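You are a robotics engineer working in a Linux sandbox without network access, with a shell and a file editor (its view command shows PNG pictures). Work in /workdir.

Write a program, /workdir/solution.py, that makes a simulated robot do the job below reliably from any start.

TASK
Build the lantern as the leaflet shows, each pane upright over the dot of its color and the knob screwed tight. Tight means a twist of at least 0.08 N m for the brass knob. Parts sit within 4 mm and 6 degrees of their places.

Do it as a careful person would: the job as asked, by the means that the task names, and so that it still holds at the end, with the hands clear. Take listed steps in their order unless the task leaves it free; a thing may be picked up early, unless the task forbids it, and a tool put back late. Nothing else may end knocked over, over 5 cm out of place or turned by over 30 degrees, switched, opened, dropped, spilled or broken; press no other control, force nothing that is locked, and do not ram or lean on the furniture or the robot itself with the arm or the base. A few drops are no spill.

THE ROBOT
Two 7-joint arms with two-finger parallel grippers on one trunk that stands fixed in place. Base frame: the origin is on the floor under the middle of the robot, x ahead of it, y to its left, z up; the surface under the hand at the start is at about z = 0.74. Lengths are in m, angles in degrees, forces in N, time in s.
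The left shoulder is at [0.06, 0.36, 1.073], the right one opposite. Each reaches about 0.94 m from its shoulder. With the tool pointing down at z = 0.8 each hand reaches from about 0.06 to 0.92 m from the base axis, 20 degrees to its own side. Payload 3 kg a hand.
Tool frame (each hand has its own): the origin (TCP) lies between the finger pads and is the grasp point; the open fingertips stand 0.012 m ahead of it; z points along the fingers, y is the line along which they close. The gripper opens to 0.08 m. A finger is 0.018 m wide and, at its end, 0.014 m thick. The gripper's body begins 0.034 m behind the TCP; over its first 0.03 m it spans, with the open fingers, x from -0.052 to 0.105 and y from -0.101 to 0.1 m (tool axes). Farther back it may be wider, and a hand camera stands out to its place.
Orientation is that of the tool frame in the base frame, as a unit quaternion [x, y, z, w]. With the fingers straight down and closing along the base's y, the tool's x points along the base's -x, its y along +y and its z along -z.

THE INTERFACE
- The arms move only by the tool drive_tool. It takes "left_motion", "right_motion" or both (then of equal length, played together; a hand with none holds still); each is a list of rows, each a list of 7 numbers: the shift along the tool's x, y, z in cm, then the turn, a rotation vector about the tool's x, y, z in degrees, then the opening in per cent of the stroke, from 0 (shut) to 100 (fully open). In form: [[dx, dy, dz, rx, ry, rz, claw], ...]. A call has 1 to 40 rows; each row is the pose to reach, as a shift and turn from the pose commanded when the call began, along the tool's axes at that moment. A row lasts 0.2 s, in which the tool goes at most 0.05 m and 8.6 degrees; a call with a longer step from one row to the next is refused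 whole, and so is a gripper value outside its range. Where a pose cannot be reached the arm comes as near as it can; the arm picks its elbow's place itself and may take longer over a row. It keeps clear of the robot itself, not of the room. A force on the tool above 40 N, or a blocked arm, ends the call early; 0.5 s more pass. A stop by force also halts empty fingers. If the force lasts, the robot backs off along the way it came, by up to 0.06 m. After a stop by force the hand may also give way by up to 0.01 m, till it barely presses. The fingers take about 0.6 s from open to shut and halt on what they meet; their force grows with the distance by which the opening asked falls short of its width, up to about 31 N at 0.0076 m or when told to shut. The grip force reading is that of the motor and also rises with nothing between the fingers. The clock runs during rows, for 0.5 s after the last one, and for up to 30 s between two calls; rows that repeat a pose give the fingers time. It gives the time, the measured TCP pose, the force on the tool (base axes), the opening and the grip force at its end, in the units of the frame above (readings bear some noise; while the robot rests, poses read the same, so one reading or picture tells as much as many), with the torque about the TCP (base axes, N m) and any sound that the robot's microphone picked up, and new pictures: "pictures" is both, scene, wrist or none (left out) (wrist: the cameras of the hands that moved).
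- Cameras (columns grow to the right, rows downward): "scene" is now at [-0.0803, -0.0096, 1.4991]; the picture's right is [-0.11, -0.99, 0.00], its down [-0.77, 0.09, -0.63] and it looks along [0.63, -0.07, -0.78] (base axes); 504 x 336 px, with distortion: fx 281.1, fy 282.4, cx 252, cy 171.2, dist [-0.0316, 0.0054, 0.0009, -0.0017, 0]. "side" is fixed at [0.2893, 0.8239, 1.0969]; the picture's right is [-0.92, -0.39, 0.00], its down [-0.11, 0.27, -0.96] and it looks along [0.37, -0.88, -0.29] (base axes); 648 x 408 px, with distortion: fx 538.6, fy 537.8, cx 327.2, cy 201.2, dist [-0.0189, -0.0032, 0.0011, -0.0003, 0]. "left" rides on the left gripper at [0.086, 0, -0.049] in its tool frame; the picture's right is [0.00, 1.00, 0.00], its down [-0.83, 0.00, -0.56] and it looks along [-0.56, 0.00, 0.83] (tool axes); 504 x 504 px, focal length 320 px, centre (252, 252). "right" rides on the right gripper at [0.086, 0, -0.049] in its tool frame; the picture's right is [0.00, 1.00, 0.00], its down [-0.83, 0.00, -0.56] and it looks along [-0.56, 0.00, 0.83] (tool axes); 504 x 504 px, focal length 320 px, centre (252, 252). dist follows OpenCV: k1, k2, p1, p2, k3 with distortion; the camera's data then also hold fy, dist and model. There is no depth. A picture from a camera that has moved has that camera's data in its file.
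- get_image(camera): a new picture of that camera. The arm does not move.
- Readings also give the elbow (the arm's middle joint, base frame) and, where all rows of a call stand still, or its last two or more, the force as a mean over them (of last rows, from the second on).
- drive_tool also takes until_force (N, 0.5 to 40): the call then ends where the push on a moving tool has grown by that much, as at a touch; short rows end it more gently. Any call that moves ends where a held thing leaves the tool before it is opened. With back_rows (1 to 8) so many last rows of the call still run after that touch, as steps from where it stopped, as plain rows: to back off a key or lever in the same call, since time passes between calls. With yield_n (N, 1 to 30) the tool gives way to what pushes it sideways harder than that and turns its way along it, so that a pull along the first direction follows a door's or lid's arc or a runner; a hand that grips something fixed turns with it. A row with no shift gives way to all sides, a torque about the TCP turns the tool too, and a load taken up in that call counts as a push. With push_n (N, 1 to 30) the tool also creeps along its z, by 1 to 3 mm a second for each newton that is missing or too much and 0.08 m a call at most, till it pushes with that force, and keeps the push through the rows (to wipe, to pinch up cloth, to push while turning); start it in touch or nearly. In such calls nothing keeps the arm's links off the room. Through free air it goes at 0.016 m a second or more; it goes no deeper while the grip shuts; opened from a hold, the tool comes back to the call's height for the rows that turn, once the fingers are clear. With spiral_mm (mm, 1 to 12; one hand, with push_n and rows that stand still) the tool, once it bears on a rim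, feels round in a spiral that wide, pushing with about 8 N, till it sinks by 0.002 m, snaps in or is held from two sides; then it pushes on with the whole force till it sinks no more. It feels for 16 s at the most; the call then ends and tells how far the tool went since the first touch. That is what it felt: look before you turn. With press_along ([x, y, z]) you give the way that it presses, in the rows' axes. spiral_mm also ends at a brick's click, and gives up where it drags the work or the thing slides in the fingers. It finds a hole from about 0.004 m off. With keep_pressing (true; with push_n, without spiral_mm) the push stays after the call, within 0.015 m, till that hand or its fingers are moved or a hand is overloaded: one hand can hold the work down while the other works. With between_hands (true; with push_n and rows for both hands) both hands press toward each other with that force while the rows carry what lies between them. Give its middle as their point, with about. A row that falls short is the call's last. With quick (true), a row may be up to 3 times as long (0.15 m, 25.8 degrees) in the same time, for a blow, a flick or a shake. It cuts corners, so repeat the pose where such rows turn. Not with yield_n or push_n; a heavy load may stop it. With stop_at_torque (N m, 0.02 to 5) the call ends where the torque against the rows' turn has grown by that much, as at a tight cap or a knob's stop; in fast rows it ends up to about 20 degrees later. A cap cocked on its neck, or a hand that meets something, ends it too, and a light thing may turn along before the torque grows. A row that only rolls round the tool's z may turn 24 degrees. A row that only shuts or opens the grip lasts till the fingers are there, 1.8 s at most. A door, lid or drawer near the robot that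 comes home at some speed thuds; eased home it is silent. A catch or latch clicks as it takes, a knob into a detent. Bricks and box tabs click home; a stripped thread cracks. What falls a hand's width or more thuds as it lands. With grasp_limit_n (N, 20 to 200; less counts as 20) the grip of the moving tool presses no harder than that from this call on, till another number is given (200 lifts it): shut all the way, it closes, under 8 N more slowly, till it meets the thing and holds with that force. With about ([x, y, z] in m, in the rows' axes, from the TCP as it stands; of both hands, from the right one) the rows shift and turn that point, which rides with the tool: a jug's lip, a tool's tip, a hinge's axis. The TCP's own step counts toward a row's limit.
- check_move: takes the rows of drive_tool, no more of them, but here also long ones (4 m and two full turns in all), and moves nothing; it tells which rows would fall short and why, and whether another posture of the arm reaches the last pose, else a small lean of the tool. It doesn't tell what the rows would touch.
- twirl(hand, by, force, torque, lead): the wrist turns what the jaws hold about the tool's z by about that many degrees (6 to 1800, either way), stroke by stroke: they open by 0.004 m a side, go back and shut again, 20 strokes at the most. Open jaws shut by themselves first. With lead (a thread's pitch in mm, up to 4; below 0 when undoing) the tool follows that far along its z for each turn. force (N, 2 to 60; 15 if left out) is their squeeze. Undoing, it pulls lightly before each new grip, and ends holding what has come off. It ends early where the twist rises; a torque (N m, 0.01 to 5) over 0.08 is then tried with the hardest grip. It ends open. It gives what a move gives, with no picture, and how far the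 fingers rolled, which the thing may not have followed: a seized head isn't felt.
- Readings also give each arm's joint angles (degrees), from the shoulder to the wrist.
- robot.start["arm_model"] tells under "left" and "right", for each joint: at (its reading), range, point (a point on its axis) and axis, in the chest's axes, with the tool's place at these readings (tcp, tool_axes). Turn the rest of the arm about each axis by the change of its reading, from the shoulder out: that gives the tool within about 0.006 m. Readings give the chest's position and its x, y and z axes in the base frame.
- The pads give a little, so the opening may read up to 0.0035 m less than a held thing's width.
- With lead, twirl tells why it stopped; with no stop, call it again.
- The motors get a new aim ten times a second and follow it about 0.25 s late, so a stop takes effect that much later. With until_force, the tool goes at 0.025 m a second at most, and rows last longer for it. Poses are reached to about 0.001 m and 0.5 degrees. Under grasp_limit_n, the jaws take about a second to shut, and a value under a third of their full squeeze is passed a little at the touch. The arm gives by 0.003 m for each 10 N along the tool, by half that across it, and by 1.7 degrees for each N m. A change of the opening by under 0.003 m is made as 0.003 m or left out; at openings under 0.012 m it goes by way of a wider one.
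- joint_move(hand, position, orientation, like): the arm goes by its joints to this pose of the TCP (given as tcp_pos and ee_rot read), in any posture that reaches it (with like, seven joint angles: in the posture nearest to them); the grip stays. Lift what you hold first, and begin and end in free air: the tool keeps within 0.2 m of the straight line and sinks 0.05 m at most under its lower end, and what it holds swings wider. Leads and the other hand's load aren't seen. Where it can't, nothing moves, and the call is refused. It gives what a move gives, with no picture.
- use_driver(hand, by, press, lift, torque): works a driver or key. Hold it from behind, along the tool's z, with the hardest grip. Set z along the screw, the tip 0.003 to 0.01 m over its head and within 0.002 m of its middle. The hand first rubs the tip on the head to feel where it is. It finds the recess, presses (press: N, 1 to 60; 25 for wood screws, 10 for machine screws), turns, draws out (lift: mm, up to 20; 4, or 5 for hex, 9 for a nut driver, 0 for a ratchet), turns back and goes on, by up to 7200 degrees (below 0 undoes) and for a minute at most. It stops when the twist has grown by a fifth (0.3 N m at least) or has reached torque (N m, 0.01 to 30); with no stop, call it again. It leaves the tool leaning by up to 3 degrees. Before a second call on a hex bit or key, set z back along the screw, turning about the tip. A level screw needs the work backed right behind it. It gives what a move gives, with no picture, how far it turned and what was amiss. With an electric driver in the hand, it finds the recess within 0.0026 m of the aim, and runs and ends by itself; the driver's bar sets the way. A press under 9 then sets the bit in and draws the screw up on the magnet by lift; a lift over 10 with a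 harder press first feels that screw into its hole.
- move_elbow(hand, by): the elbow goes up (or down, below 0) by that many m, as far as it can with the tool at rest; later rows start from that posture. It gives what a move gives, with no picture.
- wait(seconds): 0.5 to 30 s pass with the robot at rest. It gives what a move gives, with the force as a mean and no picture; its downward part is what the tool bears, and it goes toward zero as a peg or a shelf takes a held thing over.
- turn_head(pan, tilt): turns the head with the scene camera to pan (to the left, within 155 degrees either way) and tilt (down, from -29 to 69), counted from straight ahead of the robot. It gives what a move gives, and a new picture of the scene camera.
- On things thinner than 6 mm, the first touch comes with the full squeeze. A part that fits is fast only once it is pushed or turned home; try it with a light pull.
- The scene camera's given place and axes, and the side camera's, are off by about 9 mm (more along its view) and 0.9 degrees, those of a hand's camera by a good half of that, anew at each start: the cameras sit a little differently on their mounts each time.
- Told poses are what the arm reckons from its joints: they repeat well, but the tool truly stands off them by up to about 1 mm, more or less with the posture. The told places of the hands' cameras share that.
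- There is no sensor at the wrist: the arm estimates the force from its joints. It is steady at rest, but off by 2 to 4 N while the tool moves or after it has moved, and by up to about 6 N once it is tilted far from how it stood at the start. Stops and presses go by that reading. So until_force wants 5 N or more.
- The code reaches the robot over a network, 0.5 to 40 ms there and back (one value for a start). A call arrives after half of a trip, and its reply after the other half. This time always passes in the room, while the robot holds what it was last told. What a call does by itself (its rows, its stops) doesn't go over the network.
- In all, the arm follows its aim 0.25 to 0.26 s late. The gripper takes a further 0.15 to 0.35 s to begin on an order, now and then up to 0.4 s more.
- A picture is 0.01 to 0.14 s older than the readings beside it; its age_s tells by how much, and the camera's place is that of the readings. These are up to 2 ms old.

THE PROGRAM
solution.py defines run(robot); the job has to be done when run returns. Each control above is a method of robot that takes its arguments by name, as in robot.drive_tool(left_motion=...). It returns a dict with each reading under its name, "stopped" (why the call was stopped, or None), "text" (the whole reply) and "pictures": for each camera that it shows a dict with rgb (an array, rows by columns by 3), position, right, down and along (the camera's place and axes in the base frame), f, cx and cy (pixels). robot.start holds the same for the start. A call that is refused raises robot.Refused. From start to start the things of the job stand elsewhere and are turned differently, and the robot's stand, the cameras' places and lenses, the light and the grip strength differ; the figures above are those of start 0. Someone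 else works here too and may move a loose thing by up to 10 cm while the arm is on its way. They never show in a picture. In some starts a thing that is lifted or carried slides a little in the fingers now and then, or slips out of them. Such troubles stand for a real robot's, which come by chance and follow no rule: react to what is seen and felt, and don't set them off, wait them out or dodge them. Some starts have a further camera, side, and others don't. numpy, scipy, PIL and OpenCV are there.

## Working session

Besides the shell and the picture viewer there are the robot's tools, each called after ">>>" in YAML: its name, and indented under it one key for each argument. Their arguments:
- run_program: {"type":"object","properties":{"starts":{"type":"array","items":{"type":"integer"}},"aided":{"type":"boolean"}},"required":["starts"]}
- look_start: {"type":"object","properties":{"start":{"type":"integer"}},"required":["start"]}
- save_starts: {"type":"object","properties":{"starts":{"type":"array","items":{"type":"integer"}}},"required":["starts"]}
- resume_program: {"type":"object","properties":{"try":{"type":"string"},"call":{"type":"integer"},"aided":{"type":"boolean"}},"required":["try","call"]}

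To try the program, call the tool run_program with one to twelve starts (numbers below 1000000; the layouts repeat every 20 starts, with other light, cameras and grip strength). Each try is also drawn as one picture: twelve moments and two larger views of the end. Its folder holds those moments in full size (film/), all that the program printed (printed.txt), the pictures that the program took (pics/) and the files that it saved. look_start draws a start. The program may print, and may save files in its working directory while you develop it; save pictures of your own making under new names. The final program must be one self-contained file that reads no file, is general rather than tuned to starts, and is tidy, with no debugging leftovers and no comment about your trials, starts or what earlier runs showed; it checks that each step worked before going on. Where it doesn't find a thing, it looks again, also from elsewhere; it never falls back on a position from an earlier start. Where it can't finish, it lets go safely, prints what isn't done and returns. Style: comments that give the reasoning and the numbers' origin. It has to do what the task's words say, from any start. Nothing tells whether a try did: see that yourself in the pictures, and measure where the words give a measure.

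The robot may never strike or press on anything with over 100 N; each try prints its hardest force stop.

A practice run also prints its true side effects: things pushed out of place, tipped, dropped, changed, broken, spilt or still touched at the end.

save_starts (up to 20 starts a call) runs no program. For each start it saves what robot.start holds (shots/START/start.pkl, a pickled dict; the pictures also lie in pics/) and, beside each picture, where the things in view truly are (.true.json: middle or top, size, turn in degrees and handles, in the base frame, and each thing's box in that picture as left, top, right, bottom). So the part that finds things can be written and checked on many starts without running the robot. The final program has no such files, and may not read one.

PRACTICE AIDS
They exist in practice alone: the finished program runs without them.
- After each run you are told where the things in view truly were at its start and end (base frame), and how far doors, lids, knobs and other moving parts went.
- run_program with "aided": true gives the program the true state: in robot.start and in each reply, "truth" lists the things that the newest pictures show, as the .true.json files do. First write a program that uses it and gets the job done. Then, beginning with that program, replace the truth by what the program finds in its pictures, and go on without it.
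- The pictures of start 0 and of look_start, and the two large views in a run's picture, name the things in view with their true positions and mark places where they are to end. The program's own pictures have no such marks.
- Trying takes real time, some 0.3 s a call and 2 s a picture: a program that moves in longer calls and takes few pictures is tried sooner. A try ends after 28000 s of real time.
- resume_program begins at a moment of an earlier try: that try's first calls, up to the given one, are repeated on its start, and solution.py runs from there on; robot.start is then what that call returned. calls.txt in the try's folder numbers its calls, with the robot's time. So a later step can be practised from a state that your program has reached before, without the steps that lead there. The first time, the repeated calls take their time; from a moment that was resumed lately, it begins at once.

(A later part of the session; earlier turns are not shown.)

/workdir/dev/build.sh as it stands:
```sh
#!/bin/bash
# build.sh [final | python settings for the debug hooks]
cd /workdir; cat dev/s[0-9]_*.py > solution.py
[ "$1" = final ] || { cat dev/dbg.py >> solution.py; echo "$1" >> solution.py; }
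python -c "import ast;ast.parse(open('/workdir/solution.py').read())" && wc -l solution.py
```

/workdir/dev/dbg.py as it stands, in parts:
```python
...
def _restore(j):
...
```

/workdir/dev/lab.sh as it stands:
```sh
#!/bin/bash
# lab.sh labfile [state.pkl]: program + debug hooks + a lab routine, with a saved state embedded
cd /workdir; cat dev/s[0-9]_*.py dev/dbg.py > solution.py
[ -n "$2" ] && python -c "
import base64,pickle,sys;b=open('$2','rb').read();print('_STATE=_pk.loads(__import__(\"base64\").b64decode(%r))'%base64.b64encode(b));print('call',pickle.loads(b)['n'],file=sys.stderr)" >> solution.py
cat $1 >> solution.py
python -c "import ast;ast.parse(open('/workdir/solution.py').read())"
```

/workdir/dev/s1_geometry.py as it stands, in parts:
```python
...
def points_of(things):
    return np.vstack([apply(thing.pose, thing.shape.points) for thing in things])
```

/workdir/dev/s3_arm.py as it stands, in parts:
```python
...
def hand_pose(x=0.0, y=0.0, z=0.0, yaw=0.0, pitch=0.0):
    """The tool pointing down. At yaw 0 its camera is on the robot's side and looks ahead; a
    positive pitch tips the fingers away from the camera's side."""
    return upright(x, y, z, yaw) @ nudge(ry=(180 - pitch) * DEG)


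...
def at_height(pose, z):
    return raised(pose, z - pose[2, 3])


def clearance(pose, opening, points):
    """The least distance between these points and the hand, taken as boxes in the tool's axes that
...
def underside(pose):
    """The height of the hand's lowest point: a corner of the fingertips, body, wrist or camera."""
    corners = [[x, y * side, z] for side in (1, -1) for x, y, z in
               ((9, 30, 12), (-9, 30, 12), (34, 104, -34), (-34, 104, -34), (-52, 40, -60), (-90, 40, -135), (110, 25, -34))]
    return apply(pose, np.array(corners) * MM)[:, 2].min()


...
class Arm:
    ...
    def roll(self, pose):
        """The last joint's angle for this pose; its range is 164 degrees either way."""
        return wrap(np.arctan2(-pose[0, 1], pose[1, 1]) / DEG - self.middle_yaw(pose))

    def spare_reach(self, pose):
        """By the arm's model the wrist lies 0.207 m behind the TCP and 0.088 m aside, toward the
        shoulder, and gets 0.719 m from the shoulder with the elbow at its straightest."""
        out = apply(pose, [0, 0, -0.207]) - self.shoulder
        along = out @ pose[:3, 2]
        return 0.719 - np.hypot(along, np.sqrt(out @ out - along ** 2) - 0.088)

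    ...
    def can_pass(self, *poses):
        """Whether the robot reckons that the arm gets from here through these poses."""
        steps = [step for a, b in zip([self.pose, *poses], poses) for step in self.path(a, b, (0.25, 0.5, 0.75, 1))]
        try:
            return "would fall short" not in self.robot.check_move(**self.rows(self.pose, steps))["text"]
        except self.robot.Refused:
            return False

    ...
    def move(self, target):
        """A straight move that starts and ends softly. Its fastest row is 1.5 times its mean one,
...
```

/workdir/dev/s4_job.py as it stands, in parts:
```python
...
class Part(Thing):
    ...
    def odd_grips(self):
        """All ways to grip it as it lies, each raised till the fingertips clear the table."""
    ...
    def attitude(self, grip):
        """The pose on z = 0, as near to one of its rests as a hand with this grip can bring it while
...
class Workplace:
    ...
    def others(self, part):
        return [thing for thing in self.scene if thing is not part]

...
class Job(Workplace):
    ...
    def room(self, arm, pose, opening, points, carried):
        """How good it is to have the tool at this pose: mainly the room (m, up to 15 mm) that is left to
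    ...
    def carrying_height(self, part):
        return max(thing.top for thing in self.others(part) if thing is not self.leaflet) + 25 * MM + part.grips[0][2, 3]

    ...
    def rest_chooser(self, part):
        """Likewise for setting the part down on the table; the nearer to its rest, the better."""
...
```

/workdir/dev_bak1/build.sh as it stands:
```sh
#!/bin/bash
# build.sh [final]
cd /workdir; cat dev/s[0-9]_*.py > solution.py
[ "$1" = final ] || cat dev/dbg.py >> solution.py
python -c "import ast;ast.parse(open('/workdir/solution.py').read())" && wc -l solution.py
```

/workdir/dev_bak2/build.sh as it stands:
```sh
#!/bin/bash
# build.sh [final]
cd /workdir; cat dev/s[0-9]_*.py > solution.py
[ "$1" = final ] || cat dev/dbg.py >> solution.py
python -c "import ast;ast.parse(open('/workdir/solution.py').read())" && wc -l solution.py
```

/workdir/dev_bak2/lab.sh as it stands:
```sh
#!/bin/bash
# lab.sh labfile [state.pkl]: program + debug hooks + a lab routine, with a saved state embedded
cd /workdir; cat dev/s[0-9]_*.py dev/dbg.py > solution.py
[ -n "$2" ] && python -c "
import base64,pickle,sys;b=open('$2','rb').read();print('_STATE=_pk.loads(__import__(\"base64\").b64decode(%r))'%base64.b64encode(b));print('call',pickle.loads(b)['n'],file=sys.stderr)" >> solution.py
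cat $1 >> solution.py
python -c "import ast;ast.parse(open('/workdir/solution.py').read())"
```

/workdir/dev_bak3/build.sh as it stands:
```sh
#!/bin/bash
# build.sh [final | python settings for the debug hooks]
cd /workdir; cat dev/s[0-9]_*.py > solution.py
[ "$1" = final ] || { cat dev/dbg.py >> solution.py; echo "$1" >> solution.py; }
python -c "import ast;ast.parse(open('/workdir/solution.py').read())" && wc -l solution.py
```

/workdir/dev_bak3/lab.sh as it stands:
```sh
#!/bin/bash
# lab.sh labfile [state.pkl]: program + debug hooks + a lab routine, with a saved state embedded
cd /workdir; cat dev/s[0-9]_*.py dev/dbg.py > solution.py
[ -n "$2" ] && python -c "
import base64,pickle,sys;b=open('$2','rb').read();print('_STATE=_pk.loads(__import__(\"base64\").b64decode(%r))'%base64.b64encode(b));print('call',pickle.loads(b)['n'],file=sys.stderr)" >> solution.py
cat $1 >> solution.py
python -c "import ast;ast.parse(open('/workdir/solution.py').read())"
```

```bash
cd /workdir; cat > /tmp/off.py <<'E'
import pickle,glob,sys
src=''.join(open(f).read() for f in sorted(glob.glob('/workdir/dev/s[0-9]_*.py')))+open('/workdir/dev/dbg.py').read(); exec(src)
class R:
    start=pickle.load(open('/workdir/shots/0/start.pkl','rb')); Refused=Exception
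def load(p):
    global _STATE
    _STATE=pickle.load(open(p,'rb')); j=Job(R()); _restore(j); return j
E
cat > /tmp/t.py <<'E'
exec(open('/tmp/off.py').read())
j=load('/workdir/runs/047_start18/state_f156.pkl')
rec=pickle.load(open('/workdir/runs/051_start18/rec.pkl','rb'))
j.roof.pose=[p for n,p in rec[-1]['scene'] if n=='roof'][0]
roof=j.roof
for g in roof.odd_grips():
    pose=roof.pose@g
    for arm in j.arms:
        print(arm.name,'reach',arm.spare_reach(pose),arm.spare_reach(at_height(pose,j.carrying_height(roof))),'roll',arm.roll(pose),'clear',clearance(pose,roof.opening,points_of(j.others(roof))), j.room(arm,pose,roof.opening,points_of(j.others(roof)),j.carrying_height(roof)),underside(pose))
        print(j.rest_chooser(roof)(arm,g)[0], roof.attitude(g)[1])
        att,_=roof.attitude(g); print(underside(att@g))
    for t in j.others(roof): print(t.name, '%.3f'%clearance(pose,roof.opening,points_of([t])),end='; ')
E
python /tmp/t.py
```

```text
left reach -0.23477572762422438 -0.2177320501312271 roll -48.77804050877481 clear 0.0660769278157942 -inf 0.749552668220256
-0.01063810757548424 25.000000000000014
0.001373459744359741
right reach 0.2991078729276308 0.34977726874508386 roll 178.56808636856454 clear 0.0660769278157942 -inf 0.749552668220256
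-0.010700590137445083 25.000000000000014
0.001373459744359741
base 0.363; leaflet 0.369; post block 0.537; post 0.405; post 0.375; post 0.489; post 0.465; pane block 0.200; yellow pane 0.475; blue pane 0.385; red pane 0.420; green pane 0.390; top frame 0.368; cup 0.421; tea light 0.424; knob 0.066; 
```

```bash
cd /workdir; dev/build.sh "_P.update(p=0.35,only=['post'],t=(0.5,4.5),salt=1)"
```

```text
1971 solution.py
```

>>> run_program:
  starts: [2,4,6,10]

```text
start 2: the program ran to its end; ended at 1044 s after 651 calls; force stops 0; side effects: none; picture: runs/052_start2/film.png
truly, at the start (base frame, m): lantern base middle [0.457, -0.008, 0.752], turned 41.0 degrees; brass cup middle [0.292, 0.056, 0.75], turned -4.0 degrees; battery tea light middle [0.3, -0.025, 0.763], turned -176.0 degrees; grooved post middle [0.518, 0.341, 0.807], turned -91.0 degrees; grooved post middle [0.517, 0.291, 0.807], turned 179.0 degrees; grooved post middle [0.516, 0.241, 0.807], turned -91.0 degrees; grooved post middle [0.515, 0.191, 0.807], turned 179.0 degrees; red heart pane middle [0.508, -0.314, 0.794], turned -119.0 degrees; yellow star pane middle [0.438, -0.275, 0.794], turned -119.0 degrees; green fir pane middle [0.543, -0.333, 0.794], turned -119.0 degrees; blue flower pane middle [0.473, -0.295, 0.794], turned -119.0 degrees; top frame middle [0.354, 0.339, 0.749], turned -136.0 degrees; copper roof middle [0.415, -0.541, 0.771], turned 47.0 degrees; brass knob middle [0.303, -0.168, 0.755], turned -156.0 degrees; pane block middle [0.491, -0.304, 0.749], turned -119.0 degrees; post block middle [0.517, 0.266, 0.75], turned -91.0 degrees
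truly, at the end (base frame, m): lantern base middle [0.455, -0.007, 0.752], turned 41.0 degrees; brass cup middle [0.456, -0.007, 0.768], turned 14.0 degrees; battery tea light middle [0.456, -0.006, 0.785], turned 164.0 degrees; grooved post middle [0.52, -0.012, 0.809], turned 131.0 degrees; grooved post middle [0.46, 0.058, 0.809], turned -140.0 degrees; grooved post middle [0.391, -0.002, 0.809], turned -50.0 degrees; grooved post middle [0.45, -0.072, 0.809], turned 40.0 degrees; red heart pane middle [0.485, -0.042, 0.813], turned -139.0 degrees; yellow star pane middle [0.491, 0.023, 0.813], turned -49.0 degrees; green fir pane middle [0.425, 0.028, 0.813], turned -139.0 degrees; blue flower pane middle [0.421, -0.037, 0.813], turned -49.0 degrees; top frame middle [0.455, -0.007, 0.872], turned -140.0 degrees; copper roof middle [0.455, -0.007, 0.904], turned 131.0 degrees; brass knob middle [0.455, -0.007, 0.941], turned -144.0 degrees; pane block middle [0.491, -0.304, 0.749], turned -119.0 degrees; post block middle [0.532, 0.265, 0.75], turned -91.0 degrees
The lantern is built, and its knob is tight.
#35 INJECT post 1.2 [0.52 0.29 1.01]; #44 FOUND post at [0.534 0.299 0.808] tilt 6; notook; #54 DROP post 1.4s [0.533 0.239 0.960] w 0.0 told; #61 FOUND post at [0.533 0.239 0.808] tilt 0; notook; notook; #73 slide post 0.50 [-3.4 -2.6] 4.1; #74 slide post 0.84 [-6.5 1.4] 3.3

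start 4: the program ran to its end; ended at 2226 s after 1392 calls; force stops 1, the hardest at 40 N; side effects: none; picture: runs/052_start4/film.png
truly, at the start (base frame, m): lantern base middle [0.51, -0.012, 0.752], turned 136.0 degrees; brass cup middle [0.296, -0.043, 0.75], turned -25.0 degrees; battery tea light middle [0.3, 0.026, 0.763], turned 100.0 degrees; grooved post middle [0.561, 0.326, 0.807], turned -88.0 degrees; grooved post middle [0.563, 0.276, 0.807], turned -178.0 degrees; grooved post middle [0.565, 0.226, 0.807], turned -88.0 degrees; grooved post middle [0.567, 0.176, 0.807], turned -178.0 degrees; red heart pane middle [0.597, -0.25, 0.794], turned -91.0 degrees; yellow star pane middle [0.517, -0.248, 0.794], turned -91.0 degrees; green fir pane middle [0.637, -0.251, 0.794], turned -91.0 degrees; blue flower pane middle [0.557, -0.249, 0.794], turned -91.0 degrees; top frame middle [0.405, 0.36, 0.749], turned -105.0 degrees; copper roof middle [0.384, -0.272, 0.771], turned 44.0 degrees; brass knob middle [0.358, 0.078, 0.755], turned 179.0 degrees; pane block middle [0.577, -0.25, 0.749], turned -91.0 degrees; post block middle [0.564, 0.251, 0.75], turned -88.0 degrees
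truly, at the end (base frame, m): lantern base middle [0.51, -0.012, 0.752], turned 136.0 degrees; brass cup middle [0.51, -0.012, 0.768], turned -54.0 degrees; battery tea light middle [0.51, -0.012, 0.785], turned 100.0 degrees; grooved post middle [0.561, 0.326, 0.807], turned -88.0 degrees; grooved post middle [0.671, -0.404, 0.749], turned -59.0 degrees; grooved post middle [0.565, 0.226, 0.807], turned -88.0 degrees; grooved post middle [0.511, -0.077, 0.809], turned 46.0 degrees; red heart pane middle [0.592, -0.245, 0.794], turned -91.0 degrees; yellow star pane middle [0.517, -0.245, 0.794], turned -91.0 degrees; green fir pane middle [0.641, -0.246, 0.794], turned -91.0 degrees; blue flower pane middle [0.557, -0.246, 0.794], turned -91.0 degrees; top frame middle [0.405, 0.36, 0.749], turned -105.0 degrees; copper roof middle [0.384, -0.272, 0.771], turned 44.0 degrees; brass knob middle [0.358, 0.078, 0.755], turned 179.0 degrees; post block middle [0.564, 0.251, 0.75], turned -88.0 degrees; pane block middle [0.577, -0.246, 0.749], turned -91.0 degrees
Stopped: the post could not be set in.
Not set in: post, post, post, yellow pane, blue pane, red pane, green pane, top frame, roof, knob.
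#22 moved tea light 67; notook; #41 INJECT post 3.3 [0.57 0.04 1.01]; #50 FOUND post at [0.649 0.069 0.749] tilt 90; #53 set post tilt 25; #59 set post tilt 25; #65 set post tilt 10; #71 set post tilt 25; #77 set post tilt 25; #83 set post tilt 25; #89 set post tilt 88; #95 set post tilt 155; #100 STOP stopped in row 1 (right hand): the force on the tool passed its limit at 40 N (the readings are from after the stop); th; #101 slide post 0.76 [-1.0 2.9] -3.2; #101 set post tilt 87; #107 set post tilt 25; #113 set post tilt 10; #119 set post tilt 25; #125 set post tilt 89; #131 set post tilt 25; #137 set post tilt 25; #143 set post tilt 25; #149 set post tilt 90; #155 set post tilt 155; #161 set post tilt 90; #167 set post tilt 155; #173 set post tilt 90; #179 set post tilt 155; #185 set post tilt 169; #185 unwind True [90.0, 21.6, -118.5, 130.1, -116.9, -32.6, 118.4]; #191 set post tilt 10; #197 set post tilt 25; #203 set post tilt 25; #209 set post tilt 25; #215 set post tilt 40; #221 set post tilt 25

start 6: the program ran to its end; ended at 894 s after 532 calls; force stops 0; side effects: none; picture: runs/052_start6/film.png
truly, at the start (base frame, m): lantern base middle [0.545, 0.019, 0.752], turned -68.0 degrees; brass cup middle [0.401, 0.098, 0.75], turned -25.0 degrees; battery tea light middle [0.398, -0.05, 0.763], turned 51.0 degrees; grooved post middle [0.614, 0.365, 0.807], turned -92.0 degrees; grooved post middle [0.612, 0.315, 0.807], turned 178.0 degrees; grooved post middle [0.61, 0.265, 0.807], turned -92.0 degrees; grooved post middle [0.608, 0.215, 0.807], turned 178.0 degrees; red heart pane middle [0.624, -0.284, 0.794], turned -101.0 degrees; yellow star pane middle [0.545, -0.268, 0.794], turned -101.0 degrees; green fir pane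 middle [0.663, -0.291, 0.794], turned -101.0 degrees; blue flower pane middle [0.585, -0.276, 0.794], turned -101.0 degrees; top frame middle [0.458, 0.244, 0.749], turned 49.0 degrees; copper roof middle [0.407, -0.239, 0.771], turned -97.0 degrees; brass knob middle [0.59, -0.142, 0.755], turned -135.0 degrees; post block middle [0.611, 0.29, 0.75], turned -92.0 degrees; pane block middle [0.604, -0.28, 0.749], turned -101.0 degrees
truly, at the end (base frame, m): lantern base middle [0.545, 0.019, 0.752], turned -68.0 degrees; brass cup middle [0.545, 0.019, 0.768], turned -48.0 degrees; battery tea light middle [0.546, 0.02, 0.785], turned 43.0 degrees; grooved post middle [0.52, -0.041, 0.809], turned 22.0 degrees; grooved post middle [0.605, -0.006, 0.809], turned 112.0 degrees; grooved post middle [0.485, 0.044, 0.809], turned -68.0 degrees; grooved post middle [0.57, 0.079, 0.809], turned -158.0 degrees; red heart pane middle [0.502, 0.001, 0.813], turned -68.0 degrees; yellow star pane middle [0.561, -0.024, 0.813], turned -159.0 degrees; green fir pane middle [0.588, 0.035, 0.813], turned -68.0 degrees; blue flower pane middle [0.527, 0.061, 0.813], turned -158.0 degrees; top frame middle [0.545, 0.019, 0.872], turned 22.0 degrees; copper roof middle [0.545, 0.019, 0.904], turned -69.0 degrees; brass knob middle [0.545, 0.019, 0.941], turned -159.0 degrees; post block middle [0.611, 0.289, 0.75], turned -92.0 degrees; pane block middle [0.604, -0.28, 0.749], turned -101.0 degrees
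The lantern is built, and its knob is tight.
#41 INJECT post 4.3 [0.48 0.04 1.01]; #50 FOUND post at [0.484 0.043 0.810] tilt 0

start 10: the program ran to its end; ended at 943 s after 570 calls; force stops 0; side effects: none; picture: runs/052_start10/film.png
truly, at the start (base frame, m): lantern base middle [0.677, -0.016, 0.752], turned -91.0 degrees; brass cup middle [0.483, 0.01, 0.75], turned 103.0 degrees; battery tea light middle [0.54, -0.096, 0.763], turned -96.0 degrees; grooved post middle [0.695, 0.246, 0.807], turned -89.0 degrees; grooved post middle [0.696, 0.196, 0.807], turned -179.0 degrees; grooved post middle [0.697, 0.146, 0.807], turned -89.0 degrees; grooved post middle [0.699, 0.096, 0.807], turned -179.0 degrees; red heart pane middle [0.658, -0.275, 0.794], turned -125.0 degrees; yellow star pane middle [0.593, -0.229, 0.794], turned -125.0 degrees; green fir pane middle [0.691, -0.298, 0.794], turned -125.0 degrees; blue flower pane middle [0.626, -0.252, 0.794], turned -125.0 degrees; top frame middle [0.531, 0.201, 0.749], turned -96.0 degrees; copper roof middle [0.664, -0.504, 0.771], turned 45.0 degrees; brass knob middle [0.433, -0.276, 0.755], turned 107.0 degrees; post block middle [0.697, 0.171, 0.75], turned -89.0 degrees; pane block middle [0.642, -0.264, 0.749], turned -125.0 degrees
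truly, at the end (base frame, m): lantern base middle [0.677, -0.017, 0.752], turned -91.0 degrees; brass cup middle [0.677, -0.016, 0.768], turned 86.0 degrees; battery tea light middle [0.677, -0.016, 0.785], turned -98.0 degrees; grooved post middle [0.724, 0.028, 0.809], turned 179.0 degrees; grooved post middle [0.632, 0.03, 0.809], turned -92.0 degrees; grooved post middle [0.63, -0.061, 0.809], turned -1.0 degrees; grooved post middle [0.722, -0.064, 0.809], turned 88.0 degrees; red heart pane middle [0.63, -0.016, 0.813], turned -92.0 degrees; yellow star pane middle [0.675, -0.063, 0.813], turned 178.0 degrees; green fir pane middle [0.723, -0.018, 0.813], turned -91.0 degrees; blue flower pane middle [0.677, 0.03, 0.813], turned 178.0 degrees; top frame middle [0.677, -0.017, 0.872], turned -91.0 degrees; copper roof middle [0.676, -0.016, 0.904], turned 89.0 degrees; brass knob middle [0.676, -0.016, 0.941], turned 120.0 degrees
The lantern is built, and its knob is tight.
#36 INJECT post 0.7 [0.70 0.20 1.00]; #45 FOUND post at [0.697 0.196 0.807] tilt 0
```

```bash
cd /workdir; grep -n -E "TAKE|CANNOT|EVENT|review" runs/052_start4/log.txt | sed -n 4,75p | cut -c1-170; ls runs/052_start4/*.pkl
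```

```text
74: 162.4 #22 TAKE tea light left roll 2 lean 0/0 grip [0.0 0.0 32.0] [0.367 0.034 0.740]
141: 216.1 #32 TAKE post right roll 1 lean 0/0 grip [0.0 0.0 113.0] [0.568 0.175 0.745]
190: 266.8 #39 TAKE post left roll -33 lean 0/0 grip [0.0 0.0 113.0] [0.564 0.276 0.745]
204: 292.4 #41 EVENT INJECT post 3.3 [0.57 0.04 1.01]
210: 354.1 #50 EVENT FOUND post at [0.649 0.069 0.749] tilt 90
212: 354.1 #50 TAKE post right roll 57 lean 15/75 grip [6.3 0.0 88.0] [0.697 0.029 0.749]
222: 390.6 #53 EVENT set post tilt 25
226: 419.0 #56  review post at [0.673 -0.405 0.749] tilt 90
227: 419.0 #56 TAKE post right roll -8 lean 15/75 grip [6.9 -0.1 113.0] [0.727 -0.374 0.749]
237: 454.1 #59 EVENT set post tilt 25
240: 483.3 #62  review post at [0.611 -0.510 0.750] tilt 90
241: 483.3 #62   CANNOT REACH right [('[0.612 -0.561 0.756]', '45'), ('[0.605 -0.444 0.853]', '45')]
242: 483.3 #62   CANNOT REACH right [('[0.611 -0.536 0.756]', '45'), ('[0.605 -0.443 0.828]', '45')]
243: 483.3 #62   CANNOT REACH right [('[0.611 -0.511 0.757]', '30'), ('[0.596 -0.449 0.804]', '50')]
244: 483.3 #62 TAKE post right roll 61 lean 30/60 grip [-0.0 6.9 62.1] [0.612 -0.573 0.749]
254: 519.9 #65 EVENT set post tilt 10
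258: 548.2 #68  review post at [0.673 -0.403 0.749] tilt 89
259: 548.2 #68 TAKE post right roll -7 lean 14/75 grip [0.1 5.8 113.1] [0.727 -0.371 0.749]
269: 582.4 #71 EVENT set post tilt 25
272: 607.6 #74  review post at [0.541 -0.440 0.749] tilt 90
273: 607.6 #74 TAKE post right roll 145 lean 15/75 grip [-0.4 7.6 88.0] [0.604 -0.440 0.749]
283: 645.4 #77 EVENT set post tilt 25
286: 673.5 #80  review post at [0.671 -0.405 0.749] tilt 90
287: 673.5 #80 TAKE post right roll -9 lean 15/75 grip [0.0 6.4 113.0] [0.726 -0.375 0.749]
297: 708.5 #83 EVENT set post tilt 25
301: 737.6 #86  review post at [0.612 -0.512 0.749] tilt 90
302: 737.6 #86 TAKE post right roll 61 lean 30/60 grip [-0.2 7.9 62.0] [0.613 -0.574 0.749]
312: 766.3 #89 EVENT set post tilt 88
317: 795.8 #92  review post at [0.609 -0.376 0.750] tilt 90
318: 795.8 #92   CANNOT REACH right [('[0.610 -0.426 0.757]', '45'), ('[0.607 -0.446 0.853]', '45')]
319: 795.8 #92   CANNOT REACH right [('[0.610 -0.401 0.757]', '45'), ('[0.607 -0.446 0.828]', '45')]
320: 795.8 #92   CANNOT REACH right [('[0.609 -0.376 0.757]', '30'), ('[0.602 -0.456 0.805]', '50')]
321: 795.8 #92   CANNOT REACH right [('[0.610 -0.401 0.756]', '15'), ('[0.589 -0.440 0.825]', '50')]
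322: 795.8 #92   CANNOT REACH right [('[0.610 -0.426 0.756]', '15'), ('[0.600 -0.440 0.848]', '50')]
323: 795.8 #92 TAKE post right roll 54 lean 15/105 grip [6.5 0.1 12.0] [0.611 -0.438 0.749]
333: 832.5 #95 EVENT set post tilt 155
337: 861.7 #98  review post at [0.611 -0.458 0.750] tilt 90
338: 861.7 #98   CANNOT REACH right [('[0.611 -0.484 0.757]', '45'), ('[0.611 -0.447 0.828]', '45')]
339: 861.7 #98 TAKE post right roll 55 lean 30/60 grip [-0.1 7.1 62.0] [0.611 -0.521 0.749]
344: 884.4 #100 EVENT STOP stopped in row 1 (right hand): the force on the tool passed its limit at 40 N (the readings are from after the stop); th
350: 890.5 #101 EVENT slide post 0.76 [-1.0 2.9] -3.2
352: 893.7 #101 EVENT set post tilt 87
358: 923.0 #104  review post at [0.614 -0.375 0.750] tilt 90
359: 923.0 #104 TAKE post right roll 49 lean 15/75 grip [6.4 -0.1 113.0] [0.617 -0.313 0.750]
369: 957.0 #107 EVENT set post tilt 25
373: 986.6 #110  review post at [0.609 -0.510 0.749] tilt 90
374: 986.6 #110 TAKE post right roll 60 lean 30/60 grip [-0.1 7.3 62.1] [0.609 -0.573 0.749]
384:1023.6 #113 EVENT set post tilt 10
387:1051.8 #116  review post at [0.672 -0.406 0.749] tilt 90
388:1051.8 #116 TAKE post right roll -8 lean 15/75 grip [-0.2 6.7 113.0] [0.726 -0.374 0.749]
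398:1088.5 #119 EVENT set post tilt 25
402:1117.7 #122  review post at [0.611 -0.511 0.749] tilt 90
403:1117.7 #122 TAKE post right roll 61 lean 30/60 grip [-0.1 7.6 62.0] [0.612 -0.573 0.749]
413:1150.3 #125 EVENT set post tilt 89
419:1181.7 #128  review post at [0.610 -0.378 0.750] tilt 90
420:1181.7 #128 TAKE post right roll 52 lean 15/75 grip [0.1 5.9 113.0] [0.610 -0.315 0.749]
430:1217.4 #131 EVENT set post tilt 25
434:1246.6 #134  review post at [0.611 -0.512 0.749] tilt 90
435:1246.6 #134 TAKE post right roll 58 lean 15/75 grip [7.3 0.2 88.0] [0.611 -0.575 0.749]
445:1281.7 #137 EVENT set post tilt 25
448:1309.7 #140  review post at [0.670 -0.406 0.750] tilt 90
449:1309.7 #140 TAKE post right roll -8 lean 15/75 grip [0.0 5.9 113.0] [0.724 -0.375 0.750]
459:1347.3 #143 EVENT set post tilt 25
463:1376.5 #146  review post at [0.611 -0.511 0.749] tilt 90
464:1376.5 #146 TAKE post right roll 60 lean 30/60 grip [-0.1 7.4 62.0] [0.611 -0.574 0.749]
474:1409.7 #149 EVENT set post tilt 90
480:1441.2 #152  review post at [0.611 -0.378 0.749] tilt 90
481:1441.2 #152 TAKE post right roll 52 lean 15/105 grip [-0.1 7.0 12.0] [0.611 -0.441 0.749]
491:1476.6 #155 EVENT set post tilt 155
495:1505.8 #158  review post at [0.611 -0.459 0.750] tilt 90
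496:1505.8 #158 TAKE post right roll 55 lean 30/60 grip [7.3 0.1 62.0] [0.611 -0.521 0.749]
506:1538.0 #161 EVENT set post tilt 90
runs/052_start4/rec.pkl
runs/052_start4/state_f50.pkl
```

```bash
cd /workdir; cat dev/ik.py | head -50; python -c "
import pickle;s=pickle.load(open('shots/0/start.pkl','rb'))
for j in s['arm_model']['right']['joints'] if 'joints' in s['arm_model']['right'] else s['arm_model']['right'].items(): print(j)"
cat > dev/l4.py <<'E'
def _LAB(robot):
    j=Job(robot); arm=j.right
    for a in j.arms: a.move(at_height(a.pose,1.12)); a.move(a.home)
    for pitch,z in ((-45,.757),(-30,.757),(45,.853),(60,.853),(75,.853),(-60,.853),(-75,.853)):
        print('pitch',pitch)
        for r in (.3,.4,.5,.6,.7):
            s=''
            for d in range(-180,180,20):   # direction in which the fingers point
                pose=hand_pose(.06+r,-.36,z,d+(180 if pitch<0 else 0),pitch)
                ok=arm.can_pass(at_height(pose,.95),pose,at_height(pose,.95))
                roll=abs(arm.roll(pose)) + 0.5 * max(0.0, abs(pitch) - 25)
                mine=min(arm.spare_reach(pose),arm.spare_reach(at_height(pose,1.0)))>0 and roll<149
                s+='#' if ok and mine else 'o' if ok else 'x' if mine else '.'
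            print(r,s)
E
dev/lab.sh dev/l4.py
```

```text
exec(open('/workdir/dev/tools.py').read())
S=pickle.load(open('/workdir/shots/0/start.pkl','rb'))
def fk(q,side='right',pts=False):
    m=S['arm_model'][side]; T=upright(0,0,1.0733); P=[]
    for a,p,ax,qq in zip(m['at'],m['point'],m['axis'],q):
        P.append(apply(T,p)); T=T@nudge(*p)@nudge(0,0,0,*unit(np.array(ax))*(qq-a)*DEG)@nudge(*-np.array(p))
    E=nudge(*m['tcp']); E[:3,:3]=Rotation.from_matrix(np.array(m['tool_axes']).T).as_matrix()
    return (T@E,P) if pts else T@E
def ik(T,q0,side='right',w=1e-5):
    R=np.array(S['arm_model'][side]['range']); 
    f=lambda q:np.r_[between(fk(q,side),T)*[1,1,1,.3,.3,.3],w*(q-R.mean(1))/(R[:,1]-R[:,0])*100]
    r=least_squares(f,np.clip(q0,R[:,0]+1,R[:,1]-1),bounds=(R[:,0],R[:,1]),max_nfev=40); return r.x,np.linalg.norm(r.fun[:6]),np.minimum(r.x-R[:,0],R[:,1]-r.x).min()
if __name__=='__main__':
  for y in (-0.6,-0.36,-0.15,0.05,0.2):
    for phi in (-30,0,30):
      for s in (1,-1):
        q=np.array(S['arm_model']['right']['at'])
        T0=hand_pose(0.385,y,0.80,phi+90*s)
        for t in (0,15,30,45,60,75,90):
            T=nudge(*T0[:3,3])@nudge(0,0,0,*(upright(yaw=phi)[:3,1]*-t*DEG))@nudge(*-T0[:3,3])@T0
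            if t==90: T[2,3]=0.7415
            q,e,m=ik(T,q,w=1e-3); q,e,m=ik(T,q,w=1e-6)
        print(y,phi,s,'err %.3f margin %.0f'%(e,m),q.round(0),fk(q,pts=True)[1][3].round(2))
('at', [5.5, 3.1, 0.31, 117.68, -0.02, 59.28, 5.73])
('range', [[-164.0, 164.0], [-99.0, 99.0], [-164.0, 164.0], [6.0, 174.0], [-164.0, 164.0], [-33.0, 179.0], [-209.0, 119.0]])
('point', [[0.06, -0.36, 0.0], [0.06, -0.36, 0.0], [0.077, -0.3584, 0.3155], [0.159, -0.35, 0.3111], [0.5292, -0.3123, 0.1855], [0.5292, -0.3123, 0.1855], [0.6166, -0.3034, 0.0784]])
('axis', [[0.0, 0.0, 1.0], [-0.0959, 0.9954, 0.0], [0.0538, 0.0052, 0.9985], [-0.1012, 0.9949, 0.0003], [0.8548, 0.0871, -0.5117], [-0.1014, 0.9948, 0.0], [-0.001, -0.0001, -1.0]])
('slides', [False, False, False, False, False, False, False])
('tcp', [0.6165, -0.3034, -0.0216])
('tool_axes', [[-1.0, -0.0016, 0.001], [-0.0016, 1.0, -0.0001], [-0.001, -0.0001, -1.0]])
```

>>> run_program:
  starts: [0]

```text
start 0: the program ran to its end; ended at 21 s after 634 calls; force stops 0; side effects: none; picture: runs/053_start0/film.png
truly, at the start (base frame, m): lantern base middle [0.643, 0.018, 0.752], turned -62.0 degrees; brass cup middle [0.412, -0.093, 0.75], turned 155.0 degrees; battery tea light middle [0.493, 0.027, 0.763], turned -83.0 degrees; grooved post middle [0.65, 0.375, 0.807], turned -108.0 degrees; grooved post middle [0.634, 0.327, 0.807], turned 162.0 degrees; grooved post middle [0.619, 0.28, 0.807], turned -108.0 degrees; grooved post middle [0.603, 0.232, 0.807], turned 162.0 degrees; red heart pane middle [0.625, -0.19, 0.794], turned -118.0 degrees; yellow star pane middle [0.554, -0.152, 0.794], turned -118.0 degrees; green fir pane middle [0.66, -0.209, 0.794], turned -118.0 degrees; blue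 flower pane middle [0.589, -0.171, 0.794], turned -118.0 degrees; top frame middle [0.442, 0.209, 0.749], turned 10.0 degrees; copper roof middle [0.521, -0.434, 0.771], turned 78.0 degrees; brass knob middle [0.453, -0.338, 0.755], turned -110.0 degrees; post block middle [0.627, 0.304, 0.75], turned -108.0 degrees; pane block middle [0.607, -0.181, 0.749], turned -118.0 degrees
truly, at the end (base frame, m): lantern base middle [0.643, 0.018, 0.752], turned -62.0 degrees; brass cup middle [0.412, -0.093, 0.75], turned 155.0 degrees; battery tea light middle [0.493, 0.027, 0.763], turned -83.0 degrees; grooved post middle [0.65, 0.375, 0.807], turned -108.0 degrees; grooved post middle [0.634, 0.327, 0.807], turned 162.0 degrees; grooved post middle [0.619, 0.28, 0.807], turned -108.0 degrees; grooved post middle [0.603, 0.232, 0.807], turned 162.0 degrees; red heart pane middle [0.625, -0.19, 0.794], turned -118.0 degrees; yellow star pane middle [0.554, -0.152, 0.794], turned -118.0 degrees; green fir pane middle [0.66, -0.209, 0.794], turned -118.0 degrees; blue flower pane middle [0.589, -0.171, 0.794], turned -118.0 degrees; top frame middle [0.442, 0.209, 0.749], turned 10.0 degrees; copper roof middle [0.521, -0.434, 0.771], turned 78.0 degrees; brass knob middle [0.453, -0.338, 0.755], turned -110.0 degrees; post block middle [0.627, 0.304, 0.75], turned -108.0 degrees
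pitch -45
0.3 ######xxxx..oo####
0.4 #########xoooo####
0.5 ##########oooo####
0.6 ##########oooo####
0.7 ...#######oooo##..
pitch -30
0.3 #######xxx..o#####
0.4 ##########ooo#####
0.5 ##########ooo#####
0.6 ##########ooo#####
0.7 ..########ooo####.
pitch 45
0.3 #oooo#xxxxxx######
0.4 #oooo#############
0.5 #oooo#############
0.6 #.ooo#############
0.7 ...oo###########..
pitch 60
0.3 ooooo#xxxxxxx#####
0.4 ooooo####x########
0.5 ooooo####x########
0.6 ..ooo############.
0.7 ....o##########...
pitch 75
0.3 oo.oo.xxxxxxx#####
0.4 oooooo##xx########
0.5 oooooo##xx########
0.6 ...ooo##xx######..
0.7 ....oo##xx#####...
pitch -60
0.3 #######xx...oo####
0.4 #########.oooo####
0.5 #########.oooo####
0.6 ..#######ooooo###.
0.7 ....#####ooooo#...
pitch -75
0.3 #######xx...ooo###
0.4 #########.ooooo###
0.5 #########.ooooo###
0.6 ...######.ooooo#..
0.7 ....#####.ooooo...
```

```bash
cd /workdir; sed -n 333,352p runs/052_start4/log.txt | cut -c1-220; grep -n "call" runs/052_start4/log.txt; sed -n 1,200p runs/052_start2/log.txt | grep -n -A40 "INJECT" | cut -c1-200 | head -90
```

```text
 832.5 #95 EVENT set post tilt 155
 834.1 #95 SOUND ['heard: thud']
 861.7 #98   locate_fallen 0.86 post at [0.611 -0.458 0.750] tilt 90
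 861.7 #98    turn_post False
 861.7 #98  review post at [0.611 -0.458 0.750] tilt 90
 861.7 #98   CANNOT REACH right [('[0.611 -0.484 0.757]', '45'), ('[0.611 -0.447 0.828]', '45')]
 861.7 #98 TAKE post right roll 55 lean 30/60 grip [-0.1 7.1 62.0] [0.611 -0.521 0.749]
 877.2 #99     fit post 1 0.89 [0.1 0.1 -0.1][0.12 -0.02 -0.02]
 879.2 #100     fit post 1 0.92 [-0.1 0.0 0.1][0.08 -0.02 0.07]
 883.5 #100   right feel  err [-0.3 0.4 0.4][0.00 -0.00 0.00] F [-1.2, 1.8, 1.6] w 0.0343 
 884.4 #100   right MOVE stopped in row 1 (right hand): the force on the tool passed its limit at 40 N (the readings are from after the stop) err [0.2 -0.7 -0.1][-0.18 -0.02 0.04] F [-1.5, 1.2, 2.7] w 0.0177 
 884.4 #100 EVENT STOP stopped in row 1 (right hand): the force on the tool passed its limit at 40 N (the readings are from after the stop); th
 884.4 #100   fingers 0 0.0177 40.9
 884.4 #100  took True [0.4 -0.0 0.3][0.04 0.28 -0.15]
 890.5 #101     fit post 1 0.55 [0.1 -0.8 0.9][-0.27 0.04 0.00]
 890.5 #101     fit post 1 0.76 [-0.0 0.2 0.0][0.12 -0.04 -0.03]
 890.5 #101    hold 0.76 [-1.0 -0.4 2.9][-0.96 -3.16 -0.52] w 0.0172
 890.5 #101 EVENT slide post 0.76 [-1.0 2.9] -3.2
 893.7 #101   right feel stopped in row 7 (right hand): touch err [13.8 -1.6 -24.9][0.41 -1.18 0.30] F [-0.5, 0.5, 3.3] w 0.0172 post z 15.4
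 893.7 #101 EVENT set post tilt 87
211: 354.1 #50 state f50 call 256
173: 256.9 #35 EVENT INJECT post 1.2 [0.52 0.29 1.01]
174- 268.0 #37     fit table 1 1.00 [2.3 -0.0 0.0][0.00 0.00 -0.15]
175- 268.0 #37 edge 0.2103
176- 286.3 #41   locate_fallen 0.51 post at [0.534 0.299 0.808] tilt 6
177- 316.5 #44     fit post block 3 0.86 [0.6 -0.0 0.3][0.00 0.00 0.03]
178- 316.5 #44    track post block True colour 0.79 [0.6 -0.0 0.0][0.00 0.00 0.03]
179- 316.5 #44   locate_fallen 0.43 post at [0.534 0.299 0.808] tilt 6
180- 316.5 #44    turn_post False
181- 316.5 #44 EVENT FOUND post at [0.534 0.299 0.808] tilt 6
182- 316.5 #44 state f44 call 228
183- 316.5 #44 TAKE post left roll -39 lean 6/12 grip [0.0 0.0 113.0] [0.534 0.292 0.746]
184- 331.6 #45     fit post 1 0.71 [0.8 0.1 0.0][0.20 -0.35 0.10]
185- 331.6 #45    turn_post False
186- 333.8 #46     fit post 1 0.74 [0.9 -0.1 0.1][-0.06 -0.42 0.27]
187- 333.8 #46    turn_post False
188- 337.0 #46   left feel  err [0.5 -0.1 -0.6][-0.23 0.08 0.14] F [3.0, 2.8, 2.0] w 0.0338 
189- 338.5 #46   fingers 0 0.018 39.8
190- 338.5 #46  took True [1.0 0.1 -0.8][-0.07 -0.27 0.41]
191- 345.6 #47     fit post 1 0.97 [0.4 2.1 0.3][1.10 -0.17 -0.19]
192- 345.6 #47     fit post 1 0.97 [0.1 -0.0 0.1][0.06 -0.03 -0.06]
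193- 345.6 #47    hold 0.97 [0.1 0.2 -0.3][-0.38 -1.10 0.22] w 0.018
194- 345.6 #47     fit base 4 0.86 [-1.1 0.1 0.8][0.00 0.00 -0.13]
195- 345.6 #47    track base True colour 0.66 [-0.0 -0.9 0.7][0.00 0.00 -0.13]
196- 345.6 #47     fit base 4 0.87 [-0.1 0.0 0.1][0.00 0.00 -0.00]
197- 345.6 #47    part off goal [-1.0 2.9 52.2][1.27 0.07 0.08]
198- 348.1 #48     fit post 1 0.98 [0.2 1.0 -0.1][0.55 -0.02 -0.09]
199- 348.1 #48     fit post 1 0.98 [0.0 0.0 0.0][0.01 -0.01 -0.05]
200- 348.1 #48    hold 0.98 [0.0 -0.1 0.1][0.00 -0.55 0.10] w 0.018
```

```bash
cd /workdir; sed -n 150,173p runs/052_start2/log.txt | cut -c1-200; echo ...; sed -n 215,330p runs/052_start2/log.txt | grep -v -E "fit post 1 0.[89]|fit base|track base|hold 0.9|turn_post False" | cut -c1-200
```

```text
 226.5 #32   right feel  err [0.2 0.1 0.1][0.00 0.00 -0.00] F [-1.3, -1.5, -2.0] w 0.018 post z 18.6
 227.6 #32   right feel  err [0.0 0.1 0.2][0.00 0.00 -0.00] F [0.5, -0.8, 0.1] w 0.018 post z 9.4
 229.9 #32   right feel stopped in row 9 (right hand): touch err [-0.3 0.3 -8.8][0.10 -0.05 0.00] F [1.4, -1.2, 0.0] w 0.018 post z 7.2
 229.9 #32 LOWER post short 0.7
 233.7 #33     fit base 4 0.83 [0.3 -0.1 0.1][0.00 0.00 0.07]
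 233.7 #33    track base True colour 0.80 [0.3 -0.1 0.3][0.00 0.00 0.07]
 233.7 #33     fit post 1 0.88 [-0.1 0.1 0.1][0.06 0.05 0.20]
 233.7 #33    seated True [-0.1 0.1 0.1][0.06 0.05 0.20]
 233.7 #33  PUT post True
 233.7 #33 TAKE post left roll -38 lean 0/0 grip [0.0 0.0 113.0] [0.518 0.290 0.745]
 246.6 #34     fit post block 4 0.86 [0.5 -0.4 0.3][0.00 0.00 -0.13]
 246.6 #34    track post block True colour 0.90 [0.5 -0.4 0.4][0.00 0.00 -0.13]
 246.6 #34     fit post 1 0.94 [-0.0 0.0 -0.0][0.01 0.02 0.08]
 246.6 #34    turn_post False
 248.8 #35     fit post block 4 0.90 [-0.2 0.0 0.2][0.00 0.00 -0.01]
 248.8 #35    track post block True colour 0.89 [-0.2 0.0 -0.1][0.00 0.00 -0.01]
 248.8 #35     fit post 1 0.92 [-0.0 0.0 -0.0][0.08 0.02 -0.09]
 248.8 #35    turn_post False
 252.0 #35   left feel  err [0.3 0.4 0.0][0.08 0.08 0.00] F [2.7, 3.6, 2.5] w 0.0338 
 253.5 #35   fingers 0 0.018 39.9
 253.5 #35  took True [-0.0 0.3 0.1][0.22 0.02 0.08]
 255.4 #35 SOUND ['heard: thud']
 256.9 #35   fingers 0 0.0 31.3
 256.9 #35 EVENT INJECT post 1.2 [0.52 0.29 1.01]
...
 353.2 #50    part off goal [-0.2 -0.2 20.8][-0.13 -0.00 -0.04]
 356.8 #50   left feel  err [0.4 0.1 0.1][0.00 0.00 -0.00] F [1.9, 1.2, 1.7] w 0.018 post z 19.4
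 357.9 #50   left feel  err [-0.3 -0.1 0.4][0.00 0.00 -0.00] F [2.6, 1.8, 2.0] w 0.018 post z 8.9
 359.9 #50   left feel stopped in row 8 (left hand): touch err [1.9 0.1 -8.6][-0.06 0.15 -0.01] F [0.2, 2.9, 1.8] w 0.018 post z 7.7
 359.9 #50 LOWER post short 1.2
 363.8 #51    seated True [0.1 -0.2 0.6][0.02 0.01 -0.04]
 363.8 #51  PUT post True
 363.8 #51 TAKE post left roll 46 lean 0/0 grip [0.0 0.0 113.0] [0.519 0.339 0.745]
 370.0 #52     fit post block 3 0.24 [-0.0 0.1 -0.4][0.00 0.00 -0.13]
 370.0 #52     fit post block 3 0.69 [0.3 -0.0 0.1][0.00 0.00 -0.39]
 370.0 #52    track post block True colour 0.90 [-0.1 15.0 -0.1][0.00 0.00 1.61]
 370.0 #52     fit post 1 0.37 [-0.0 -0.0 0.0][0.09 0.00 0.05]
 370.0 #52    turn_post True
 370.0 #52  took False 
 370.0 #52 TAKE post left roll 59 lean 0/0 grip [0.0 0.0 113.0] [0.532 0.239 0.745]
 374.9 #53     fit post block 3 0.57 [0.1 -0.3 0.2][0.00 0.00 -0.18]
 374.9 #53    track post block True colour 0.84 [0.1 -0.3 0.1][0.00 0.00 -0.18]
 377.1 #54     fit post block 3 0.51 [0.0 -0.2 0.1][0.00 0.00 0.45]
 377.1 #54     fit post block 3 0.59 [-0.1 0.1 0.4][0.00 0.00 -0.02]
 377.1 #54    track post block True colour 0.89 [0.0 1.3 -0.1][0.00 0.00 -1.55]
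 380.3 #54   left feel  err [0.0 0.1 0.3][0.04 -0.01 0.04] F [2.9, 0.9, 2.3] w 0.0338 
 382.0 #54   fingers 0 0.018 39.7
 382.0 #54  took True [-0.1 -0.2 0.5][-0.13 -0.11 -0.19]
 383.4 #54 stopped in row 5 (left hand): the held thing left the tool; the commanded pose is now the measured one 30.8
 383.4 #54 EVENT DROP post 1.4s [0.533 0.239 0.960] w 0.0 told
 401.6 #58   locate_fallen 0.64 post at [0.533 0.239 0.808] tilt 0
 432.6 #61     fit post block 2 0.38 [-0.7 -0.4 -0.4][0.00 0.00 -0.84]
 432.6 #61     fit post block 2 0.38 [0.3 -0.4 0.2][0.00 0.00 -0.82]
 432.6 #61    track post block True colour 0.77 [0.8 -0.4 -0.5][0.00 0.00 1.16]
 432.6 #61   locate_fallen 0.58 post at [0.533 0.239 0.808] tilt 0
 432.6 #61 EVENT FOUND post at [0.533 0.239 0.808] tilt 0
 432.6 #61 state f61 call 311
 432.6 #61 TAKE post left roll -29 lean 0/0 grip [0.0 0.0 113.0] [0.533 0.239 0.745]
 453.1 #63   left feel  err [-0.1 -0.2 0.5][-0.00 -0.00 -0.00] F [0.2, 2.2, 2.2] w 0.0338 
 454.6 #63   fingers 0 0.018 39.7
 454.6 #63  took True [0.3 0.4 0.2][-0.06 -0.23 -0.02]
 461.9 #64    part off goal [-0.4 -1.9 52.7][0.06 -0.11 0.06]
 464.2 #65    part off goal [0.4 0.4 33.2][0.10 -0.38 -0.52]
 466.5 #66    part off goal [-0.5 0.1 19.9][-0.21 0.12 0.22]
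 469.9 #66   left feel  err [-0.1 0.1 -0.1][0.00 0.00 -0.00] F [2.2, 0.8, 1.5] w 0.018 post z 19.6
 471.1 #66   left feel  err [0.1 -0.1 0.4][-0.10 0.05 -0.00] F [1.9, 1.9, 2.0] w 0.018 post z 9.2
 473.2 #66   left feel stopped in row 8 (left hand): touch err [-0.2 -0.1 -8.7][0.15 0.06 0.00] F [2.5, 1.7, 3.4] w 0.018 post z 6.9
 473.2 #66 LOWER post short 0.3
 477.0 #67    seated True [-0.3 0.0 0.3][0.01 -0.01 0.10]
 477.0 #67  PUT post True
 477.0 #67 TAKE post left roll -43 lean 0/0 grip [0.0 0.0 113.0] [0.534 0.338 0.745]
 483.8 #68     fit post block 2 0.49 [-0.3 -0.3 0.1][0.00 0.00 -0.30]
 483.8 #68     fit post block 2 0.49 [-0.3 -0.3 0.1][0.00 0.00 -0.30]
 483.8 #68    track post block True colour 0.84 [-0.3 -0.3 0.6][0.00 0.00 -0.30]
 483.8 #68     fit post 1 0.28 [-0.0 0.0 -0.0][-0.00 -0.03 -0.02]
 486.1 #69     fit post block 2 0.30 [-0.0 -0.4 -0.2][0.00 0.00 -0.44]
 486.1 #69     fit post block 2 0.28 [-0.1 0.0 -0.1][0.00 0.00 -0.04]
 486.1 #69    track post block True colour 0.85 [3.0 -0.3 -0.4][0.00 0.00 0.56]
 486.1 #69     fit post 1 0.22 [-0.0 -0.0 -0.0][0.01 -0.01 -0.18]
 486.1 #69    turn_post True
 486.1 #69  took False 
 486.1 #69 TAKE post left roll -42 lean 0/0 grip [0.0 0.0 113.0] [0.533 0.336 0.745]
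 491.3 #70     fit post block 2 0.38 [-0.5 0.4 0.1][0.00 0.00 0.50]
 491.3 #70     fit post block 2 0.45 [-0.4 0.5 0.2][0.00 0.00 -0.58]
 491.3 #70    track post block True colour 0.88 [-2.0 0.4 0.3][0.00 0.00 -0.50]
 491.3 #70     fit post 1 0.27 [-0.0 0.0 0.0][0.05 -0.12 0.10]
 491.3 #70    turn_post True
 491.3 #70  took False 
 491.3 #70 TAKE post left roll 47 lean 0/0 grip [0.0 0.0 113.0] [0.534 0.338 0.745]
 498.9 #71     fit post block 2 0.46 [-0.1 0.4 0.2][0.00 0.00 -0.24]
 498.9 #71     fit post block 2 0.33 [0.7 0.1 0.3][0.00 0.00 -0.05]
 498.9 #71    track post block True colour 0.85 [-1.6 1.9 0.1][0.00 0.00 -1.24]
 498.9 #71     fit post 1 0.39 [0.0 0.0 0.0][-0.02 -0.22 -0.10]
 501.2 #72     fit post block 2 0.45 [0.0 -0.2 0.2][0.00 0.00 0.04]
 501.2 #72     fit post block 2 0.45 [0.0 -0.2 0.2][0.00 0.00 0.04]
 501.2 #72    track post block True colour 0.90 [0.0 -0.2 -0.1][0.00 0.00 0.04]
 501.2 #72     fit post 1 0.37 [0.0 0.0 0.0][-0.01 -0.01 -0.16]
 504.4 #72   left feel  err [-0.1 -0.6 0.1][0.00 -0.00 0.00] F [2.3, 1.4, 0.9] w 0.0338 
 505.9 #72   fingers 0 0.018 40.3
 505.9 #72  took True [0.1 0.8 -0.4][0.43 -0.11 -0.07]
 517.2 #73     fit post 1 0.39 [0.1 0.7 0.4][0.21 -0.03 -0.10]
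 517.2 #73     fit post 1 0.50 [0.0 -0.5 0.2][-0.30 -0.05 -0.13]
```

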